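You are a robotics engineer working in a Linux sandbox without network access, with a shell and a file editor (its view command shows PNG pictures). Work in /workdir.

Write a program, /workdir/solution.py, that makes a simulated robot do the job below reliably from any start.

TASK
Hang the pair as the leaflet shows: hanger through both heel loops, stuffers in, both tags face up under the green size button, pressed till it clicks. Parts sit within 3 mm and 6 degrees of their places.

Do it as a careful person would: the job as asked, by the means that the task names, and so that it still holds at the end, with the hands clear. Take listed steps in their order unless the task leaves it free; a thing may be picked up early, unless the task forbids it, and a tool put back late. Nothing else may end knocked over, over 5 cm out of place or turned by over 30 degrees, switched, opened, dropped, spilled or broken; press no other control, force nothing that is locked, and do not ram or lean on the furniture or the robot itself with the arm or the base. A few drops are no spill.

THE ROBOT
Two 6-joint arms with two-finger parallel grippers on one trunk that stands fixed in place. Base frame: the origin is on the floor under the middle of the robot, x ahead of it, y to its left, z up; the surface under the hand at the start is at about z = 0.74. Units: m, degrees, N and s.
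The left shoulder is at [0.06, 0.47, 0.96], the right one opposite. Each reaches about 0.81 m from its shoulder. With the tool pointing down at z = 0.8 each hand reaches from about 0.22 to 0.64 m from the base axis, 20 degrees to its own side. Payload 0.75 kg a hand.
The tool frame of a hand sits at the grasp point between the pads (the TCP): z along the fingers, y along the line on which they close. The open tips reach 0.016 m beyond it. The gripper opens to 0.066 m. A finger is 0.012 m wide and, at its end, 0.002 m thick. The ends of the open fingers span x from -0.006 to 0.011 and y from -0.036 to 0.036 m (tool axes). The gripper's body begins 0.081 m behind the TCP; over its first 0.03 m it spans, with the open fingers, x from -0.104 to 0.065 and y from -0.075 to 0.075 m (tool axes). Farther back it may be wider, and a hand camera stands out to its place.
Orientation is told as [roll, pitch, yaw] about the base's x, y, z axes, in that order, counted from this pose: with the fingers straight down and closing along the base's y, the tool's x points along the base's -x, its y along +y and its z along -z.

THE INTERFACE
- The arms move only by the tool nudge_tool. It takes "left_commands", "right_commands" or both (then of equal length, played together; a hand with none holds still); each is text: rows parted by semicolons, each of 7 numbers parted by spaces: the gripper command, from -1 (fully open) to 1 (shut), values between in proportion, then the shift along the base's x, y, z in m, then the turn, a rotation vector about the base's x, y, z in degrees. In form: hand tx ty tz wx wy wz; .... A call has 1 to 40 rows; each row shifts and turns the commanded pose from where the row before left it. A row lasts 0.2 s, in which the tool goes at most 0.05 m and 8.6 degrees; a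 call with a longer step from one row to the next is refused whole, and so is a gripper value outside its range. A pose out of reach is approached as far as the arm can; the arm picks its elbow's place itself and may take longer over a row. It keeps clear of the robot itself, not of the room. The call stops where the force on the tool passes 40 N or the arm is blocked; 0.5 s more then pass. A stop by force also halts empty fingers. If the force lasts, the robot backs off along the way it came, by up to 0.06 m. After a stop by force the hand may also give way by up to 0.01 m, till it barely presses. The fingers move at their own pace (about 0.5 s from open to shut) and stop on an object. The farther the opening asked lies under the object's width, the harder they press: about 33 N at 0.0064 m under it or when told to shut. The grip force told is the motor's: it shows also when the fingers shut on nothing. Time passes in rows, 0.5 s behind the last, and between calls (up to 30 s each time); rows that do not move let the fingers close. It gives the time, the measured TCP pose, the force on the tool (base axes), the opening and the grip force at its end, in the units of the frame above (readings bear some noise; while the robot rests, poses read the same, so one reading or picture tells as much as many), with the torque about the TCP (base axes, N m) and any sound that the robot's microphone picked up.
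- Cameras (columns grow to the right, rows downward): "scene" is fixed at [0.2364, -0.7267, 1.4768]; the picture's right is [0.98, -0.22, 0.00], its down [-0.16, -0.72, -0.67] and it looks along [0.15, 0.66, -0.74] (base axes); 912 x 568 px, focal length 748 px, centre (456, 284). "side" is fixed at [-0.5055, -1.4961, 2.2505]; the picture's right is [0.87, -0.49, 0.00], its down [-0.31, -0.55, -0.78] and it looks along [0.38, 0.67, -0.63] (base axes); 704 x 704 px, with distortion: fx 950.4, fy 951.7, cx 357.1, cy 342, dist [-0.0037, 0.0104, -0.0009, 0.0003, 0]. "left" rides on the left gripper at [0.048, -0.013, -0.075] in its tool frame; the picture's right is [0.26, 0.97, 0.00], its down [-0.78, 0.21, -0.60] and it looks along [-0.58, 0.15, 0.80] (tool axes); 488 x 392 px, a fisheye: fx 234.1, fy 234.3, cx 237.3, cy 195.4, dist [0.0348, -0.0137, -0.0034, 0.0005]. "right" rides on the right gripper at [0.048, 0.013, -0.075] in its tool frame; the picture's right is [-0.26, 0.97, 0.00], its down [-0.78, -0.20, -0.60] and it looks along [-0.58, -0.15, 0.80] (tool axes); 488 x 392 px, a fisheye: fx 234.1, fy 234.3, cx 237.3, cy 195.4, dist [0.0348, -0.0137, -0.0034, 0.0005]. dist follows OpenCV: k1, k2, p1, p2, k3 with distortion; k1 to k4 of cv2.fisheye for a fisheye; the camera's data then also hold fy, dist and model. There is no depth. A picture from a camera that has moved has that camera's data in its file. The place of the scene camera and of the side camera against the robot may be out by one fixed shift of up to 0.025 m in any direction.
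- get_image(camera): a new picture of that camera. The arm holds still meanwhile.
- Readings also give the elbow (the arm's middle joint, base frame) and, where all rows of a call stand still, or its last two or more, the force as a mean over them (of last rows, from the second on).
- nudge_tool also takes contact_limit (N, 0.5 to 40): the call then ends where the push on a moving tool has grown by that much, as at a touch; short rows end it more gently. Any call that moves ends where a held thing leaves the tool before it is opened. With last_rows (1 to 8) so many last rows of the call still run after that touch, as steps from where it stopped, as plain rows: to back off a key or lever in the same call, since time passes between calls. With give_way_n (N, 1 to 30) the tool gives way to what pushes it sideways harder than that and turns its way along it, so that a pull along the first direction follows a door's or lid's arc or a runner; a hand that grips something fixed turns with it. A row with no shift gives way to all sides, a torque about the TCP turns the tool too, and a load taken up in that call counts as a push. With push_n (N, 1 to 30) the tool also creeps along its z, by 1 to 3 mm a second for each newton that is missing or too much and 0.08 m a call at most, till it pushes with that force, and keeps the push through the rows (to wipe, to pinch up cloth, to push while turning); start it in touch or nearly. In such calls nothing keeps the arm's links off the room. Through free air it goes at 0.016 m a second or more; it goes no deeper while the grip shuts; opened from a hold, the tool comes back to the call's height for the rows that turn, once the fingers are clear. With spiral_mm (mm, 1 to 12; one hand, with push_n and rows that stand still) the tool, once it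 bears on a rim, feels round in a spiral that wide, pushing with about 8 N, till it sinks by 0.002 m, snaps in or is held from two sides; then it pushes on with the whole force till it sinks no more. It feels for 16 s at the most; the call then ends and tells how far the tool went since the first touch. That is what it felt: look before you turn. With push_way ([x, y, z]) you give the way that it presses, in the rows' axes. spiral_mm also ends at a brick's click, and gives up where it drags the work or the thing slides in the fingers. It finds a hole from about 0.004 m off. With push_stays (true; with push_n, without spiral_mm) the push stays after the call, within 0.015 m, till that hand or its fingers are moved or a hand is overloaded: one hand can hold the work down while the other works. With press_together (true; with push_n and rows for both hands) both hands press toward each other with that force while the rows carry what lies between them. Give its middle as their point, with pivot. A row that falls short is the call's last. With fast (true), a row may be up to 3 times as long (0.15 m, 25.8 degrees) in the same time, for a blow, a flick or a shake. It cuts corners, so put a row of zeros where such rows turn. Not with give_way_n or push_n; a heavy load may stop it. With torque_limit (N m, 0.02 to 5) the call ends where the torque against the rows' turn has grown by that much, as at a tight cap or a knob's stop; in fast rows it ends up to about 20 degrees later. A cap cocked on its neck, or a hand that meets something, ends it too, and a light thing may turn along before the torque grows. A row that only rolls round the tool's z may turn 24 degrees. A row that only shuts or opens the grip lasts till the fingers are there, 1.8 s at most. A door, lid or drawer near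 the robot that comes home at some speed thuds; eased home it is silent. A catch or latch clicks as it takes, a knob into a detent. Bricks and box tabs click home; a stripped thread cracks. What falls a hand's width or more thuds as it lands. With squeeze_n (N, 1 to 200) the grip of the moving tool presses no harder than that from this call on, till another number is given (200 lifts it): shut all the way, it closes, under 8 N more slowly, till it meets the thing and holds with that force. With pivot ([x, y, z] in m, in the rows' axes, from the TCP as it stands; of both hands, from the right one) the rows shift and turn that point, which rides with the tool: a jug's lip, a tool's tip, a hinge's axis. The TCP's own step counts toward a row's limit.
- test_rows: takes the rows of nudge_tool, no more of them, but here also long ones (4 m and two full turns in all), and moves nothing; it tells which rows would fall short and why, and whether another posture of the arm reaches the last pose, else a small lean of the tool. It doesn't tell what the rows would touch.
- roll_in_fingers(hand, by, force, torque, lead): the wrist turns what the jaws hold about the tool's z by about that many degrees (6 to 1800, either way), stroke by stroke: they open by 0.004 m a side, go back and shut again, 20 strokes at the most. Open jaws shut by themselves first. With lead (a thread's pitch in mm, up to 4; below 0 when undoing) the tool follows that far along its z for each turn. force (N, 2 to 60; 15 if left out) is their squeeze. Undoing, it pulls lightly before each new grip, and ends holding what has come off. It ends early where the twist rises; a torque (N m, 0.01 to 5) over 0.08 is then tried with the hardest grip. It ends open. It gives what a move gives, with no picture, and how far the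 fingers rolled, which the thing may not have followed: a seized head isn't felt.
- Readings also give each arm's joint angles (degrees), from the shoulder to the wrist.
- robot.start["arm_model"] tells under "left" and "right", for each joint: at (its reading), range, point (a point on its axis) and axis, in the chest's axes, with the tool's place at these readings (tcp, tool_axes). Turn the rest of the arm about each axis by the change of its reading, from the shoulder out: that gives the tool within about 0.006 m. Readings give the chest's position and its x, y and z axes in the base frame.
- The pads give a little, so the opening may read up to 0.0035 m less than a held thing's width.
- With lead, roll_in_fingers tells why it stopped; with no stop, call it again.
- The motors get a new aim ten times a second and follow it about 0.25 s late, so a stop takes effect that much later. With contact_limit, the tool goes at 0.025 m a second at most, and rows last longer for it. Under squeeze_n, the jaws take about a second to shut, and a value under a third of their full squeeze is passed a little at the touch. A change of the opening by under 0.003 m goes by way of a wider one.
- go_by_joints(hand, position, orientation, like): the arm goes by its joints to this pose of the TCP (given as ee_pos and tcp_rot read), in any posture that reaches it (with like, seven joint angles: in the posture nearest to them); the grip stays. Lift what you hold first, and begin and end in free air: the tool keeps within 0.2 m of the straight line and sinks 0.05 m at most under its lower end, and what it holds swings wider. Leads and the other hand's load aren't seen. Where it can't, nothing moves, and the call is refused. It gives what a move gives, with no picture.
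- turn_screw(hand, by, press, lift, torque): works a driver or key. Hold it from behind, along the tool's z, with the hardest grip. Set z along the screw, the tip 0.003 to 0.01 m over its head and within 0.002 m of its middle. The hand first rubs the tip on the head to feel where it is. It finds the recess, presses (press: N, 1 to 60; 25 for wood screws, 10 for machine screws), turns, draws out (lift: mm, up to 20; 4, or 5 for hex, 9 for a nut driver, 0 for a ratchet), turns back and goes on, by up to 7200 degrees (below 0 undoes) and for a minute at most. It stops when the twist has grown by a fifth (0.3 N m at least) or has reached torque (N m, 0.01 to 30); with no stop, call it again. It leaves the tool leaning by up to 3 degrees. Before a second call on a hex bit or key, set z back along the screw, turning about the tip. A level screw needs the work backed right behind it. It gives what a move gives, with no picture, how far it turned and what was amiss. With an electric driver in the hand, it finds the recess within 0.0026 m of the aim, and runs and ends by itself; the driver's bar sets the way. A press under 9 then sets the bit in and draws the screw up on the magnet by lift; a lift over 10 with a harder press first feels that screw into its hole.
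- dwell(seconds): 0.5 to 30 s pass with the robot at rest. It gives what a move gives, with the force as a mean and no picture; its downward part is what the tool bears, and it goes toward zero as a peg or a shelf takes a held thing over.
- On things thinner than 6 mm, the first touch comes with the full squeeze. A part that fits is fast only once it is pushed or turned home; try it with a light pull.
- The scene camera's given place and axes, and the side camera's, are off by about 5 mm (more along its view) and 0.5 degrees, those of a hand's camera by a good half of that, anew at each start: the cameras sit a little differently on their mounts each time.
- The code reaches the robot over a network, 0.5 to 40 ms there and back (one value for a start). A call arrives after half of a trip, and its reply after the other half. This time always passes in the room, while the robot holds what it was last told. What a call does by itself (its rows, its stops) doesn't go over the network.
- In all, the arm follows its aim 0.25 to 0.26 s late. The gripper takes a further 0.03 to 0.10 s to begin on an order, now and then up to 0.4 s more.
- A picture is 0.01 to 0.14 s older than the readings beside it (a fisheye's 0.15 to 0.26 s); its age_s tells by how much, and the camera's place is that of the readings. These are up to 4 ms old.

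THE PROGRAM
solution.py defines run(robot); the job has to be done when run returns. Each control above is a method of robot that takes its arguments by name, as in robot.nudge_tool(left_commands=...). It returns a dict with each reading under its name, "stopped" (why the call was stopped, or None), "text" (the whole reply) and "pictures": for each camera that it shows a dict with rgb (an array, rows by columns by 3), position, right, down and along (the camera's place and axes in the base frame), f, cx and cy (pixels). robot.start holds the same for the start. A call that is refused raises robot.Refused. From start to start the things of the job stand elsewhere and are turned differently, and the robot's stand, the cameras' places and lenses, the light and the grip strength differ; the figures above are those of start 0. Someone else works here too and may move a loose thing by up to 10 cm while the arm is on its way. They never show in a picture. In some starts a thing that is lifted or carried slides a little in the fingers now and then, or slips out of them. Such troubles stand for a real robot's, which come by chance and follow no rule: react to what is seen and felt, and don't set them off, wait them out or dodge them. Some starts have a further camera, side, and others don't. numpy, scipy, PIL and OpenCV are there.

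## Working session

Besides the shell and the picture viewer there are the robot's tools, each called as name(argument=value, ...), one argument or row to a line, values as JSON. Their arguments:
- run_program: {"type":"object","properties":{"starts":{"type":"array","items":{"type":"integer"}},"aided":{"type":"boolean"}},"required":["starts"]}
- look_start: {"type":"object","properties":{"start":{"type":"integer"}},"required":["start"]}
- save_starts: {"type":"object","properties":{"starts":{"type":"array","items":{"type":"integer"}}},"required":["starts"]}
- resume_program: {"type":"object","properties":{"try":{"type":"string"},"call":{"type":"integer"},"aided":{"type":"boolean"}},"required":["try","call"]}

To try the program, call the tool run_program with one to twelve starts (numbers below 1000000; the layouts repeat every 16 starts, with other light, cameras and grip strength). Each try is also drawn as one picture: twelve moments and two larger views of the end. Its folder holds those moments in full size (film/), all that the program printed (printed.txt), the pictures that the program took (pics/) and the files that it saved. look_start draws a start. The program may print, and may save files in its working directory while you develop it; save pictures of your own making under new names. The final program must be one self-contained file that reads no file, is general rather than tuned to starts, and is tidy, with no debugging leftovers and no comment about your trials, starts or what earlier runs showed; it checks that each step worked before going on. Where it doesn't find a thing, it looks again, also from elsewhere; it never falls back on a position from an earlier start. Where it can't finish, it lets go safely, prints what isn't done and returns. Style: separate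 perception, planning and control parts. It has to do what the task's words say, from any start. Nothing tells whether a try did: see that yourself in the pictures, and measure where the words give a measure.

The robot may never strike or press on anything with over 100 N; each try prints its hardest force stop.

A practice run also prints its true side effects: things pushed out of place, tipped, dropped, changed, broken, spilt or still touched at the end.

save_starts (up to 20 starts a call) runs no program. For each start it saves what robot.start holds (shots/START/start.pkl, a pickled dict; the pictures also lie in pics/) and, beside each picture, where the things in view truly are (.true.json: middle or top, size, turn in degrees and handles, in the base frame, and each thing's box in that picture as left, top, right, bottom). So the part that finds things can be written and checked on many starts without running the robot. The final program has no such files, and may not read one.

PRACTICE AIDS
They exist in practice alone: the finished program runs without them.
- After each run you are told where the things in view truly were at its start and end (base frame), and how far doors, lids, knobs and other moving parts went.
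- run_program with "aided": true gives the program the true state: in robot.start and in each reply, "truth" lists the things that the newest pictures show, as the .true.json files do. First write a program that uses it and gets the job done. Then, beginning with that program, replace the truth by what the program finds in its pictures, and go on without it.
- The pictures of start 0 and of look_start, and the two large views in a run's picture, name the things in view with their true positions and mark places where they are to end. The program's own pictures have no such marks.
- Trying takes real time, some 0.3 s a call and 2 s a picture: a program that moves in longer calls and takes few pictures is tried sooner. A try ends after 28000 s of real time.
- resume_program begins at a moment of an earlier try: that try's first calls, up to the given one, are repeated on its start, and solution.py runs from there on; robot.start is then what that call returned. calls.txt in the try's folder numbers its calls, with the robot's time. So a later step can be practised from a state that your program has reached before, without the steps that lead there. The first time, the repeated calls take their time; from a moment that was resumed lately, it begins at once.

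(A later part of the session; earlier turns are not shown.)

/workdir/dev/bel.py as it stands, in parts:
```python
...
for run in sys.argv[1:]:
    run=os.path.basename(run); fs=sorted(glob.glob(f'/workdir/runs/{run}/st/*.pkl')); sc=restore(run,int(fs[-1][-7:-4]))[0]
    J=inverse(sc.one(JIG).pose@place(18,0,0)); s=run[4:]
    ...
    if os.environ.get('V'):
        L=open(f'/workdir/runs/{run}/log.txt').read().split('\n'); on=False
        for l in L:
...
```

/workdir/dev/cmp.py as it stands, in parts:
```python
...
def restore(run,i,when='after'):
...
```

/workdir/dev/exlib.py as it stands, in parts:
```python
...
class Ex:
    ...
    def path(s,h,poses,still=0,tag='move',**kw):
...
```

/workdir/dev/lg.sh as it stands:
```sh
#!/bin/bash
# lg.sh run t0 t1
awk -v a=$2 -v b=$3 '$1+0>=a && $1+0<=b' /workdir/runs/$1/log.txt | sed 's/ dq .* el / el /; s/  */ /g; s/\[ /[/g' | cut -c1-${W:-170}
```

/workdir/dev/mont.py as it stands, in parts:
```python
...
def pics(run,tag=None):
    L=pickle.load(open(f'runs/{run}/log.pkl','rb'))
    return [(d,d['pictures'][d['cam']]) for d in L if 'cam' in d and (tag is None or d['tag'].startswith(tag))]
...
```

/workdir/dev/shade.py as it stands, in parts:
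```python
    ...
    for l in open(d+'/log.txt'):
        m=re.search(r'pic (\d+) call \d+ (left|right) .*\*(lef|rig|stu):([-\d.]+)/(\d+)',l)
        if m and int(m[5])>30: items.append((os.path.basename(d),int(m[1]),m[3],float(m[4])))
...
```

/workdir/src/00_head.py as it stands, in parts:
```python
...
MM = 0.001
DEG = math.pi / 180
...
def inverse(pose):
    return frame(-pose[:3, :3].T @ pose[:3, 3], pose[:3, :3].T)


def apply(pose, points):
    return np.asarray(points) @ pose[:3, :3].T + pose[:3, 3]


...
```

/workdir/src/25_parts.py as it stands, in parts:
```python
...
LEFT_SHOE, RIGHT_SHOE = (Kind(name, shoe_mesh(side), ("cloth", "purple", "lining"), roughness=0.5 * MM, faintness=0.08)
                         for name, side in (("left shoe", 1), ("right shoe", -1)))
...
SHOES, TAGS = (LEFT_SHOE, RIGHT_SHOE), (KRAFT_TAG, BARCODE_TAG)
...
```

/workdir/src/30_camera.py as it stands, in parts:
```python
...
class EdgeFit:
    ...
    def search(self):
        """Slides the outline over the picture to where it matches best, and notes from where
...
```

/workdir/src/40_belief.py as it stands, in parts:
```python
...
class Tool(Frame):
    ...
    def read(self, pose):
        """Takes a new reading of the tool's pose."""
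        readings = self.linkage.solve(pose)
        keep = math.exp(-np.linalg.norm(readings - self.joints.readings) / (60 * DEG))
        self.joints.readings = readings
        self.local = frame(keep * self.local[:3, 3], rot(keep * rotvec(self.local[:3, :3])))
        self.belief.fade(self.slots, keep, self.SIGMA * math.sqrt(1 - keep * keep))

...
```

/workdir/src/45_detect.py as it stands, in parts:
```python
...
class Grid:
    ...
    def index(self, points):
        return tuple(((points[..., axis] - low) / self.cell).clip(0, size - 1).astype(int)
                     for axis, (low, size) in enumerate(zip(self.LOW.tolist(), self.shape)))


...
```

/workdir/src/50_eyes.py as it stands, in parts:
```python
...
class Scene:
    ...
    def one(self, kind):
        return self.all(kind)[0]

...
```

```bash
cd /workdir/dev; cat cmp.py | head -50; ls -d ../runs/0{28,29,30,31,32,33}_* | tr '\n' ' '; cat ../src/40_belief.py | sed -n 95,202p
```

```text
from tl import *
def restore(run,i,when='after'):
    d=pickle.load(open(f'/workdir/runs/{run}/st/{i:03d}.pkl','rb')); st=d[when]
    n=int(run.split('start')[1].split('_')[0])
    base=shot(n%16); base=dict(base); P=dict(base['pictures'])
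    if 'side' in st['cams'] and 'side' not in P: P['side']=P['scene']
    base['pictures']={c:P[c] for c in ['left','right']+[c for c in st['cams'] if c not in HANDS]}
    sc=Scene(base); K={k.name:k for k in [v for v in S.__dict__.values() if isinstance(v,Kind)]+OTHER_BUTTONS}
    fr=sc.belief.frames
    for f,x in zip(fr,st['frames']):
        for k,v in x.items():
            if k=='parent': f.parent=None if v is None else fr[v]
            elif k=='kind':
                if v: f.kind=K[v]
            else: setattr(f,k,v)
    sc.belief.covariance=st['cov'].copy()
    a=sc.table.bare; un=lambda b: np.unpackbits(b)[:a.size].reshape(a.shape)
    sc.table.bare=un(st['bare']).astype(bool)
    sc.table.strange=[(e,un(c)) for e,c in st['strange']] if isinstance(st['strange'],list) else [(np.array([0,0,2.]),un(st['strange']))]
    sc.table.plain=(cv2.dilate(np.uint8(sc.table.support()), np.ones((11, 11))) > 0) & (sc.table.heights() == TABLE_Z)
    data=dict(d['data']); data['rgb']=cv2.imdecode(data['rgb'],1); pic=Picture(data); sc.pictures[d['camera']]=pic
    return sc,d,pic
def overlay(sc,cam,scale=2,things=None):
    pic=sc.pictures[cam]; im=cv2.resize(pic.rgb,None,fx=scale,fy=scale,interpolation=cv2.INTER_CUBIC)
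    for t in things or sc.things:
        if not t.found: continue
        v=sc.view(cam,[t]); P=inverse(sc.cameras[cam].pose)@t.pose
        try: o=v.outline(t.kind.mesh,P)
        except Exception as e: continue
        if not len(o): continue
        o.scan(4); r,wt=o.matches(P,1.3)
        for p,w in zip((o.pixels+.5)*scale-.5,wt): cv2.circle(im,(int(p[0]*16),int(p[1]*16)),16,(255,255,0) if w>0.3 else (255,0,0),-1,cv2.LINE_AA,4)
    return im
if __name__=='__main__':
    run=sys.argv[1]
    if sys.argv[2]=='v':
        ims=[]
        for i in sys.argv[3:]:
            raw=i.endswith('r'); sc,d,pic=restore(run,int(i.rstrip('r')))
            s=2 if d['camera'] in HANDS else 1.07 if d['camera']=='scene' else 1.1
            im=cv2.resize(pic.rgb,None,fx=s,fy=s,interpolation=cv2.INTER_CUBIC) if raw else overlay(sc,d['camera'],s)
            c=np.zeros((784,976,3),np.uint8); c[:im.shape[0],:im.shape[1]]=im[:784,:976]; cv2.putText(c,i,(5,25),0,.9,(255,255,255),2); ims.append(c)
        if len(ims)>1 and len(ims)%2: ims.append(0*ims[0])
        im=ims[0] if len(ims)==1 else np.vstack([np.hstack(ims[k:k+2]) for k in range(0,len(ims),2)])
        cv2.imwrite('/workdir/v/o.png',im[...,::-1]); sys.exit()
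    for i in sys.argv[2:]:
        sc,d,pic=restore(run,int(i)); T=d['truth']
        if isinstance(T,dict): T=T['things']
        print('pic',i,d['camera'],'jig',np.round(sc.one(JIG).pose[:3,3]/MM,1),'%.1f'%(yaw_of(sc.one(JIG).pose)/DEG))
        for t in sc.things:
../runs/028_start20 ../runs/028_start23 ../runs/028_start24 ../runs/028_start25 ../runs/028_start26 ../runs/028_start27 ../runs/028_start28 ../runs/028_start29 ../runs/029_start30 ../runs/029_start31 ../runs/029_start32 ../runs/029_start33 ../runs/030_start1000 ../runs/031_start40 ../runs/031_start41 ../runs/031_start42 ../runs/031_start43 ../runs/031_start44 ../runs/031_start45 ../runs/031_start46 ../runs/031_start47 ../runs/032_start45 ../runs/032_start48 ../runs/032_start49 ../runs/032_start50 ../runs/032_start51 ../runs/032_start52 ../runs/032_start53 ../runs/032_start54 ../runs/033_start1001 ../runs/033_start1002 ../runs/033_start1003 ../runs/033_start1004 ../runs/033_start1005 ../runs/033_start1006 ../runs/033_start1007 ../runs/033_start1008 ../runs/033_start1009 ../runs/033_start1010 ../runs/033_start1011 ../runs/033_start1012         self.parent = parent


class Joints(Frame):
    """The tool's pose by the joint readings and the estimated offsets of the joints."""

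    def __init__(self, belief, linkage, readings):
        super().__init__(belief, None, np.array([1.0, 1.2, 1.5, 3.0, 3.0, 3.0]) * DEG)
        self.linkage, self.readings, self.offsets = linkage, readings, np.zeros(6)

    @property
    def pose(self):
        return self.linkage.forward(self.readings + self.offsets)

    def correct(self, error):
        self.offsets = self.offsets + error

    def rows(self):
        rows = np.zeros((6, len(self.belief.covariance)))
        rows[:, self.slots] = (np.kron(np.eye(2), self.pose[:3, :3].T)
                               @ self.linkage.jacobian(self.readings + self.offsets))
        return rows


class Tool(Frame):
    """A hand's true pose: that of its joints, and a small error that changes with the posture."""

    SIGMA = sigmas(1.6, 0.45)

    def __init__(self, belief, hand, reply):
        self.hand, self.linkage = hand, Linkage(hand)
        self.joints = Joints(belief, self.linkage, self.linkage.solve(read_pose(reply, hand)))
        super().__init__(belief, np.eye(4), self.SIGMA, self.joints)
        self.gap = reply[hand + "_finger_gap"]
        self.camera = Frame(belief, camera_mount(hand), sigmas(3.0, 0.25), self)
        self.finger_looks = self.finger_fits = 0

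    def read(self, pose):
        """Takes a new reading of the tool's pose."""
        readings = self.linkage.solve(pose)
        keep = math.exp(-np.linalg.norm(readings - self.joints.readings) / (60 * DEG))
        self.joints.readings = readings
        self.local = frame(keep * self.local[:3, 3], rot(keep * rotvec(self.local[:3, :3])))
        self.belief.fade(self.slots, keep, self.SIGMA * math.sqrt(1 - keep * keep))

    def readings_for(self, poses):
        """What the joints will read when the tool truly is at these poses."""
        return self.linkage.solve(poses @ inverse(self.local)) - self.joints.offsets

    def pose_at(self, readings):
        return self.linkage.forward(readings + self.joints.offsets) @ self.local

    def fingers(self, meshes):
        """The fingers as bodies in the tool frame."""
        return [(mesh, frame((0, side * self.gap / 2, 0))) for mesh, side in zip(meshes, (-1, 1))]


class Thing(Frame):
    """A part in the room.  It is `found` while the pictures bear its pose out; once lost, it is
    first looked for at its `leads`, each a parent and a pose on it, and then `sought` all over.
    After a fall it `may_be_reversed`, head for foot.  A shoe's `leftness` is the evidence on its side."""

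    def __init__(self, belief, kind):
        super().__init__(belief, np.eye(4), np.zeros(6))
        self.kind, self.found, self.leftness = kind, False, 0.0
        self.leads, self.sought, self.may_be_reversed = [], False, False

    @property
    def name(self):
        return self.kind.name

    @property
    def held(self):
        return isinstance(self.parent, Tool)

    @property
    def has_toppled(self):
        return tilt_of(self.pose) > 55 * DEG

    @property
    def middle(self):
        return apply(self.pose, self.kind.mesh.centre)

    def leeway(self):
        """The covariance of what may happen to it between two looks: a slide or a push."""
        if self.held:
            return spread_about(inverse(self.local) @ frame(FINGERTIP), sigmas((3, 0.8, 3), (2, 5, 2)))
        return self.level_spread(sigmas((5, 5, 0.5), (0.8, 0.8, 6)))

    def level_spread(self, sigma):
        """The covariance of deviations that are told about its middle in the room's axes."""
        return spread_about(frame(self.kind.mesh.centre, self.pose[:3, :3].T), sigma)

    def jolted(self):
        """Leads for a thing that may have been jolted: in its place, higher up, or tipped some way."""
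        middle = frame(self.kind.mesh.centre)
        tips = [middle @ frame((0, 0, 0), rot(18 * DEG * np.array(axis))) @ inverse(middle)
                for axis in ((0, 0, 0), (1, 0, 0), (-1, 0, 0), (0, 1, 0), (0, -1, 0))]
        return [(self.parent, self.local)] + [(self.parent, raised(self.local @ tip, 8 * MM)) for tip in tips]

    def settle(self, parent, stance):
        """The thing has been let go, and lies on its parent as high and as tilted as the stance."""
        self.attach(parent)
        self.local = settled(self.local, stance @ flat(0, 0, 0, yaw_of(inverse(stance) @ self.local)))
        rocking = 1.5 if self.kind is STUFFER else 0.5
        self.loosen(self.level_spread(sigmas((0.7, 0.7, 0.3), (rocking, rocking, 1))))
```

```bash
cd /workdir/dev; cat /tmp/det_?.txt | grep -v "\[\]$"; wc -l /tmp/det_?.txt; cat > tip.py <<'EOF'
# stuffer before/after release, in the shoe's frame (y outward)
from cmp import *
import re
for run in sys.argv[1:]:
    run=os.path.basename(run); L=open(f'/workdir/runs/{run}/log.txt').read().split('\n'); pics=[]; on=False
    for l in L:
        if 'CARRY' in l: on='stuffer' in l and 'final' in l; pics=[]
        m=re.search(r'pic (\d+) call',l)
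        if m: pics.append(int(m.group(1)))
        if on and 'PLACED' in l:
            try:
                sc,d,_=restore(run,pics[-2]); i=d['watched'][0]; t=sc.things[i]
                if not t.held: continue
                sh=min((sc.one(k) for k in SHOES),key=lambda s:np.linalg.norm(s.middle-t.middle)); sd=1 if sh.kind is LEFT_SHOE else -1; j=sc.things.index(sh)
                s='%-14s %s'%(run,'L' if sd>0 else 'R')
                def f(sc):
                    P=inverse(sc.things[j].pose)@sc.things[i].pose
                    return ' | foot %5.1f %5.1f %5.1f tip %4.1f %4.1f mid %5.1f %5.1f'%(*(P[:3,3]/MM*(1,sd,1)),*(P[:2,2]/DEG*(1,sd)),*(apply(P,t.kind.mesh.centre)[:2]/MM*(1,sd)))
                s+=f(sc)+f(restore(run,pics[-1])[0])
                fs=sorted(glob.glob(f'/workdir/runs/{run}/st/*.pkl')); s+=f(restore(run,int(fs[-1][-7:-4]))[0])
                print(s,flush=True)
            except Exception as e: print(run,'x',e)
            on=False
EOF
python tip.py ../runs/033_* ../runs/032_* ../runs/031_* ../runs/030_* ../runs/029_* > /tmp/tip.txt; sed 's/ foot//g; s/ tip//g; s/ mid//g' /tmp/tip.txt | cut -c5-
```

```text
15 15 7s [ 0.23 -0.84  1.41] L[-45.  45.] ['UNSEEN red button']
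101 5 7s [0.   0.95 1.55] L[-31.  44.] ['UNSEEN red button']
  19 /tmp/det_a.txt
  17 /tmp/det_b.txt
  36 total
start1001  L |  47.9   0.1  26.2  1.2  0.8  48.6   0.5 |  48.5   0.0  23.7  1.6  2.4  49.4   1.3 |  47.3  -0.6  22.4  2.6  2.8  48.7   1.0
start1001  L |  47.3  -1.1  28.1  1.8  0.1  48.3  -1.0 |  45.7  -1.4  23.3  2.8  2.4  47.3  -0.0 |  47.3  -0.6  22.4  2.6  2.8  48.7   1.0
start1001  R |  47.0  -0.8  28.3  1.6  0.8  47.9  -0.4 |  47.0  -0.5  23.4  1.4  1.4  47.8   0.3 |  46.7  -0.6  22.6  2.7  2.2  48.2   0.6
start1002  L |  45.8   0.7  26.6  2.0 -0.4  46.9   0.4 |  45.7   0.7  23.6  1.7  1.8  46.6   1.7 |  45.8   0.4  22.5  1.9  2.1  46.9   1.6
start1002  R |  47.2  -0.9  26.8  1.4  0.2  48.0  -0.8 |  46.9  -0.5  23.5  1.3  1.3  47.7   0.3 |  46.4  -0.3  23.4  1.7  1.9  47.4   0.8
start1004  L |  46.9   0.6  27.2  1.8  0.1  47.9   0.6 |  46.5   0.7  23.6  2.0  1.6  47.6   1.6 |  46.2   1.1  23.6  1.5  1.2  47.1   1.8
start1004  R |  47.7   1.2  26.2  0.9 -0.1  48.2   1.2 |  47.2   1.0  23.5  1.8  1.2  48.2   1.7 |  46.8   0.5  22.8  1.7  1.6  47.7   1.4
start1005  L |  46.6  -0.1  26.4  1.6  0.5  47.5   0.2 |  47.0  -0.5  23.5  1.4  1.9  47.8   0.6 |  46.3  -0.2  23.5  1.8  1.7  47.3   0.7
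start1005  R |  48.6  -0.4  28.8  1.4  0.0  49.4  -0.4 |  48.9  -0.1  23.4  1.5  0.6  49.7   0.2 |  48.7  -0.0  22.9  1.6  1.2  49.6   0.6
start1006  L |  46.3   0.7  26.7  1.6  0.2  47.2   0.8 |  46.5   0.5  23.5  2.3  1.8  47.7   1.5 |  46.9   0.5  23.3  1.9  2.0  48.0   1.6
start1006  R |  46.7  -0.3  27.0  1.7 -0.3  47.6  -0.5 |  46.5  -0.7  23.6  2.1 -1.5  47.6  -1.6 |  46.3  -0.8  23.1  1.7 -1.8  47.3  -1.8
start1007  L |  47.5  -0.1  27.7  1.0 -0.4  48.1  -0.3 |  47.0  -1.0  23.4  1.6 -1.2  47.9  -1.7 |  46.8  -0.5  22.8  1.6 -1.8  47.7  -1.5
start1007  R |  48.0  -0.1  25.8  0.7  0.0  48.4  -0.1 |  47.5  -0.1  23.7  1.9 -1.9  48.6  -1.2 |  47.2  -0.5  23.0  2.3 -2.1  48.5  -1.6
start1009  L |  46.1  -0.7  26.3  1.5  0.6  47.0  -0.3 |  46.9  -0.6  23.5  1.3 -1.8  47.6  -1.6 |  46.8  -0.3  23.0  1.0 -2.3  47.3  -1.5
start1009  R |  46.8  -1.0  26.3  1.6 -0.4  47.6  -1.2 |  46.5  -1.3  23.5  2.0 -0.9  47.6  -1.8 |  45.8  -1.5  22.6  2.3 -0.7  47.1  -1.9
start1010  L |  47.2   0.1  27.5  1.6 -0.0  48.1   0.1 |  45.9   0.1  23.2  2.0  1.5  47.0   0.9 |  46.1  -0.6  22.9  3.3  2.7  47.9   0.9
start1010  R |  46.5   1.6  26.6  1.7 -0.7  47.4   1.2 |  46.7   1.2  23.5  1.1  1.1  47.3   1.8 |  46.2   0.7  23.7  1.7  0.3  47.2   0.9
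start1010  R |  45.6  -0.3  26.6  1.5  0.2  46.4  -0.2 |  46.2   0.9  23.9  1.5  0.2  47.0   1.0 |  46.2   0.7  23.7  1.7  0.3  47.2   0.9
start1011  L |  47.0   0.6  27.1  1.8  0.6  48.0   1.0 |  46.7   0.8  23.5  1.8  1.8  47.7   1.8 |  46.2   1.2  22.8  1.9  1.7  47.3   2.2
start1011  R |  47.5   0.5  27.4  1.3 -0.2  48.2   0.4 |  47.3   0.0  23.5  1.4 -2.3  48.1  -1.3 |  46.9  -0.2  23.3  1.4 -2.3  47.7  -1.5
start1012  L |  47.2  -0.3  27.2  1.9  0.1  48.3  -0.2 |  47.7   0.3  23.5  1.8  1.9  48.7   1.4 |  48.0   0.6  22.8  1.8  1.9  49.0   1.7
start1012  R |  47.3  -0.5  27.2  1.6 -0.2  48.2  -0.7 |  46.3   0.1  23.6  1.6  0.9  47.2   0.6 |  46.0   0.0  23.0  1.5  1.1  46.9   0.6
start49    L |  46.8  -1.1  25.4  1.9  0.7  47.8  -0.7 |  47.0  -0.7  23.5  2.2 -1.2  48.2  -1.4 |  48.3  -0.8  22.9  1.3 -1.6  49.0  -1.7
start49    R |  47.5   0.9  26.3  1.4 -0.7  48.2   0.5 |  47.8   0.0  23.5  1.7 -2.2  48.8  -1.2 |  47.4  -0.6  22.4  2.2 -1.8  48.6  -1.6
start50    L |  46.9   0.2  27.0  1.0 -0.1  47.4   0.2 |  46.0   0.5  22.9  1.7 -2.3  46.9  -0.8 |  46.9   0.2  22.9  1.1 -2.2  47.5  -1.0
start51    L |  47.2   0.4  28.0  2.1  0.1  48.4   0.5 |  47.5   0.8  23.6  1.7  1.3  48.5   1.5 |  47.1   1.2  22.9  1.5  1.3  47.9   2.0
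start51    R |  47.9   0.8  27.0  1.4 -0.0  48.6   0.8 |  47.7   0.7  23.5  1.6  1.4  48.6   1.4 |  47.0   0.4  22.6  1.4  1.8  47.9   1.4
start52    L |  46.1   0.0  26.5  2.0  0.5  47.3   0.3 |  46.2   0.2  23.4  1.9  1.7  47.2   1.2 |  45.6   0.3  23.1  1.9  1.7  46.7   1.3
start54    L |  46.3  -0.4  26.8  1.6  0.4  47.2  -0.2 |  46.1   0.1  23.6  1.9  1.7  47.2   1.1 |  46.0   0.2  23.6  1.6  1.6  46.9   1.0
start54    R |  46.9   0.0  27.2  1.8  0.0  47.9   0.0 |  47.7  -0.6  23.5  1.3 -1.7  48.5  -1.6 |  47.7  -0.8  23.7  1.3 -1.6  48.5  -1.7
start40    L |  47.1   1.3  28.2  1.9 -0.4  48.2   1.1 |  47.5   1.9  23.6  1.5 -0.2  48.3   1.8 |  47.0   0.5  22.7  1.6  1.7  47.9   1.4
start40    R |  47.5   0.5  26.5  1.7 -0.3  48.5   0.3 |  48.8   1.3  23.5  1.5  0.8  49.7   1.7 |  48.9   1.3  23.5  1.5  1.1  49.7   1.9
start41    L |  47.1   1.3  25.9  0.4  0.1  47.3   1.3 |  46.8   1.5  23.2  2.4  1.0  48.1   2.1 |  48.3   1.0  22.5  2.3  1.9  49.6   2.1
start41    R |  47.1  -0.5  27.3  1.1  0.9  47.8   0.0 |  47.2  -0.9  23.5  1.8 -1.6  48.2  -1.8 |  47.5  -1.0  22.8  2.2 -1.3  48.7  -1.7
start42    L |  46.7  -0.1  27.9  1.8 -0.1  47.7  -0.2 |  46.5   0.2  23.6  1.6  1.8  47.4   1.2 |  46.2  -0.3  22.7  2.4  2.7  47.5   1.2
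start42    R |  45.8  -1.3  26.2  1.1  0.0  46.4  -1.3 |  46.1  -1.2  23.4  1.7 -1.4  47.0  -2.0 |  46.1  -1.2  22.9  2.1 -1.0  47.3  -1.8
start43    L |  47.4  -0.1  26.3  0.9  0.8  47.9   0.4 |  47.4   0.3  23.6  1.4  1.1  48.2   0.9 |  47.0  -0.4  22.7  1.6  2.3  47.9   0.8
start43    R |  47.4  -0.3  26.3  0.9  0.0  47.9  -0.3 |  47.2  -0.4  23.3  1.8 -1.9  48.3  -1.4 |  47.5   0.3  22.6  2.4 -2.6  48.8  -1.2
start44    L |  46.4   0.6  26.7  1.8  0.2  47.4   0.7 |  46.9   0.4  23.4  1.9  1.8  47.9   1.4 |  47.4   0.2  23.2  1.3  2.2  48.1   1.4
start44    R |  46.9  -0.6  27.9  1.5 -0.2  47.7  -0.7 |  47.6  -0.3  23.5  1.1 -2.2  48.1  -1.5 |  47.6  -0.2  24.0  1.1 -2.2  48.2  -1.5
start45    L |  47.6  -1.1  26.6  0.5  0.3  47.8  -0.9 |  47.7  -1.2  23.6  1.4 -1.2  48.5  -1.9 |  47.9  -1.5  23.2  1.3 -1.2  48.6  -2.1
start45    R |  47.2  -0.9  26.8  1.6 -0.1  48.1  -1.0 |  48.8   0.3  23.5  1.9  1.6  49.9   1.2 |  47.6  -0.7  23.2  1.9 -2.1  48.7  -1.9
start45    R |  46.9  -1.8  27.6  1.3  0.8  47.6  -1.4 |  47.7  -1.4  23.6  1.8 -1.7  48.7  -2.3 |  47.6  -0.7  23.2  1.9 -2.1  48.7  -1.9
start46    L |  46.5   1.0  26.9  2.3  0.5  47.8   1.3 |  46.3   1.1  23.6  1.8  1.5  47.3   1.9 |  46.0   1.4  23.0  1.6  1.3  46.9   2.1
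start46    R |  47.4   0.5  26.4  1.3 -0.5  48.1   0.2 |  47.8  -0.1  23.5  1.5 -1.9  48.6  -1.2 |  47.7  -0.7  23.0  1.4 -2.0  48.5  -1.9
start47    L |  45.9  -0.6  26.5  1.5  0.3  46.7  -0.4 |  45.9  -0.1  23.6  1.8  1.8  47.0   0.8 |  45.8  -0.2  23.3  1.7  2.3  46.8   1.1
start47    R |  46.8  -0.3  27.5  1.2  0.3  47.5  -0.2 |  47.0  -0.7  23.8  1.5 -1.6  47.8  -1.7 |  47.2  -0.7  23.5  1.2 -1.9  47.9  -1.8Traceback (most recent call last):
  File "/workdir/dev/tip.py", line 5, in <module>
    run=os.path.basename(run); L=open(f'/workdir/runs/{run}/log.txt').read().split('\n'); pics=[]; on=False
                                 ~~~~^^^^^^^^^^^^^^^^^^^^^^^^^^^^^^^^
FileNotFoundError: [Errno 2] No such file or directory: '/workdir/runs/030_start1000/log.txt'
```

```bash
cd /workdir/dev; grep -n "UNSEEN" det.py; cat ed.py; ./lg.sh 033_start1010 735 750 | cut -c1-200 | head -20; cat sm.sh; cat build.py
```

```text
19:        if not c: out.append('UNSEEN '+t.name); continue
def sub(f,a,b,n=1):
    p='/workdir/'+(f if '/' in f else 'src/'+f); s=open(p).read(); assert s.count(a)>=1,(f,a[:60]); assert n==0 or s.count(a)==1,('many',f,a[:60]); open(p,'w').write(s.replace(a,b))
def between(f,a,b,new):
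    p='/workdir/'+(f if '/' in f else 'src/'+f); s=open(p).read(); assert s.count(a)==1,(f,a,s.count(a)); i=s.index(a); j=s.index(b,i+1) if b else len(s); open(p,'w').write(s[:i]+new+s[j:])
 735.9 mv r n4 20.5mm err [-1.7 -0. -0.1] [-0.2 0.3 0.3] el 85 F [-6.8, -1.7, -3.0]
 737.3 mv r n1 1.8mm err [-0.8 0.2 0.1] [0.1 0. 0.1] el 85 F [9.7, 3.8, -2.7]
 738.6 mv r n1 0.7mm err [0.1 0.2 0. ] [0.1 -0.1 0.2] el 85 F [4.2, 2.7, -1.4]
 738.6 pic 154 call 451 right 0.2s *bar:0.62/260/0 han:0.58/219/1 jig:0.52/260/1 rig:0.36/88/3 lef:0.40/199/1 res:0.15/20/0! kra:0.69/106/0 stu:0.47/30/0 stu:-0.17/12/0!
 738.6 in hand [-1.33 -0.33 0.57] [0.14 0.29 0.19] gap 39.1
 738.6 steered [-0.09 -0.16 -0.18] [0. -0.16 -0.28]
 740.5 mv r n3 18.3mm err [0. -0.9 0.9] [0. 0. 0.1] el 85 F [-5.7, -1.8, -0.7]
 741.9 mv r n1 1.0mm err [-0.7 0.1 0.1] [-0.1 0.2 0.1] el 85 F [0.1, -1.0, -1.5]
 741.9 pic 155 call 454 right 0.2s *bar:0.59/256/1 han:0.65/260/2 jig:0.52/260/1 rig:0.31/89/1 lef:0.43/132/1 res:-0.27/4/0! kra:0.64/175/1 stu:0.48/31/0 stu:-0.42/1/0!
 741.9 in hand [-1.29 -0.34 0.42] [-0. 0.26 0.16] gap 39.1
 741.9 brought barcode tag 1.3 mm 0.3 0.4 deg [-0.4 0.63 0.9 ] el 85
 744.8 mv r n3 21.8mm err [0. -0.2 1.7] [0.1 -0. -0.2] el 85 F [-3.2, -1.0, 0.5]
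 744.8 pic 156 call 457 right 0.2s han:0.60/260/1 jig:0.54/260/1 rig:0.43/80/1 lef:0.42/223/1 res:0.18/23/0! kra:0.64/188/0 stu:0.54/25/0 stu:0.41/14/0 *bar:0.52/247/3
 744.8 PLACED barcode tag 0.9 mm 0.0 0.2 deg [0.14 0.74 0.48]
 744.8 pic 157 call 458 scene 0.2s rig:0.43/137/0 lef:-0.23/6/0! jig:0.63/200/0 stu:-0.42/1/0!
 744.8 CARRY stuffer right final tip [0. 0. 52.] lean 35b roll 0 cost 4.1 from [601. -145. 763.] 1 to [599. -143. 763.] 1 call 458
#!/bin/bash
for d in "$@"; do echo "== $d"; grep -E "SETBACK|PLACED|CARRY|EXC|BRING|UNLOAD|brought|REFIND|END|TEXT|GOREF|GOSTOP|SQUARED" /workdir/runs/$d/log.txt | cut -c1-${W:-160} | head -${N:-60}; done
import glob,sys
s=''.join(open(f).read() for f in sorted(glob.glob('/workdir/src/*.py')))
if 'final' not in sys.argv: s+=open('/workdir/dev/debug.py').read()
for a in sys.argv[1:]:
    if a.startswith('only='): s=s.replace('_ONLY = None','_ONLY = [%s]'%a[5:])
    if a.startswith('drop='): s=s.replace('_DROP = []','_DROP = %r'%a[5:].split(','))
open('/workdir/solution.py','w').write(s); compile(s,'solution.py','exec'); print(len(s.split('\n')),'lines')
```

View /workdir/start0/pics/000_scene.png

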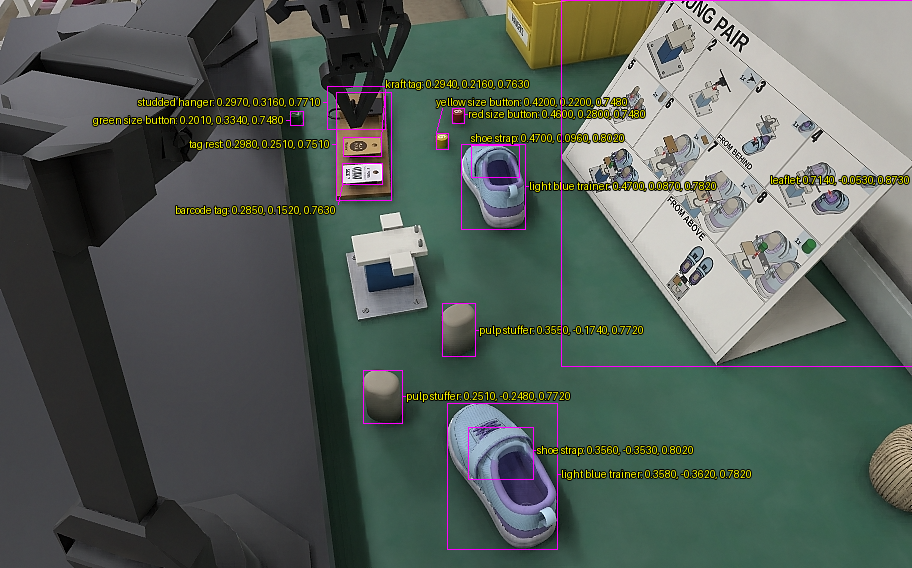

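```bash
cd /workdir; wc -l /tmp/det_?.txt; cat /tmp/det_?.txt | grep -v "\[\]$"; pkill -f det.py; sed -n 10,24p dev/det.py; awk 'length>120' src/*.py; python dev/build.py
```

```text
  35 /tmp/det_a.txt
  34 /tmp/det_b.txt
  69 total
122 10 5s [0.21 0.76 1.39] L[ 17. -24.] ['UNSEEN red button']
130 2 6s [ 0.46 -0.8   1.49] L[ 47. -59.] ['UNSEEN red button']
146 2 6s [ 0.37 -0.78  1.5 ] L[ 45. -54.] ['UNSEEN red button']
15 15 7s [ 0.23 -0.84  1.41] L[-45.  45.] ['UNSEEN red button']
101 5 7s [0.   0.95 1.55] L[-31.  44.] ['UNSEEN red button']
117 5 8s [ 0.43 -0.69  1.38] L[-47.  54.] ['UNSEEN red button']
145 1 5s [ 0.35 -0.76  1.54] L[ 61. -40.] ['MISS green button']
149 5 6s [0.25 0.61 1.52] L[-42.  27.] ['UNSEEN red button']
def judge(sc,n):
    T=truth(n); out=[]
    for t in sc.things:
        if t.kind is JIG:
            if not t.found: out.append('MISS jig')
            continue
        c=[x for x in T if x['name']==NAME[t.name]]
        if not t.found: out.append('MISS '+t.name); continue
        m=apply(t.pose,[CEN.get(NAME[t.name],0)*MM,0,0])
        if not c: out.append('UNSEEN '+t.name); continue
        x=min(c,key=lambda x:np.linalg.norm(np.array(x['centre'][:2])-m[:2]))
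        d=np.linalg.norm(np.array(x['centre'][:2])-m[:2]); a=abs(wrap(yaw_of(t.pose)-(x['yaw']+90)*DEG,t.kind.period))/DEG
        if d>.02 or (a>10 and t.kind is not STUFFER): out.append('FALSE %s %.0fmm %.0fdeg'%(t.name,d/MM,a))
    return out
if __name__=='__main__':
2968 lines
```

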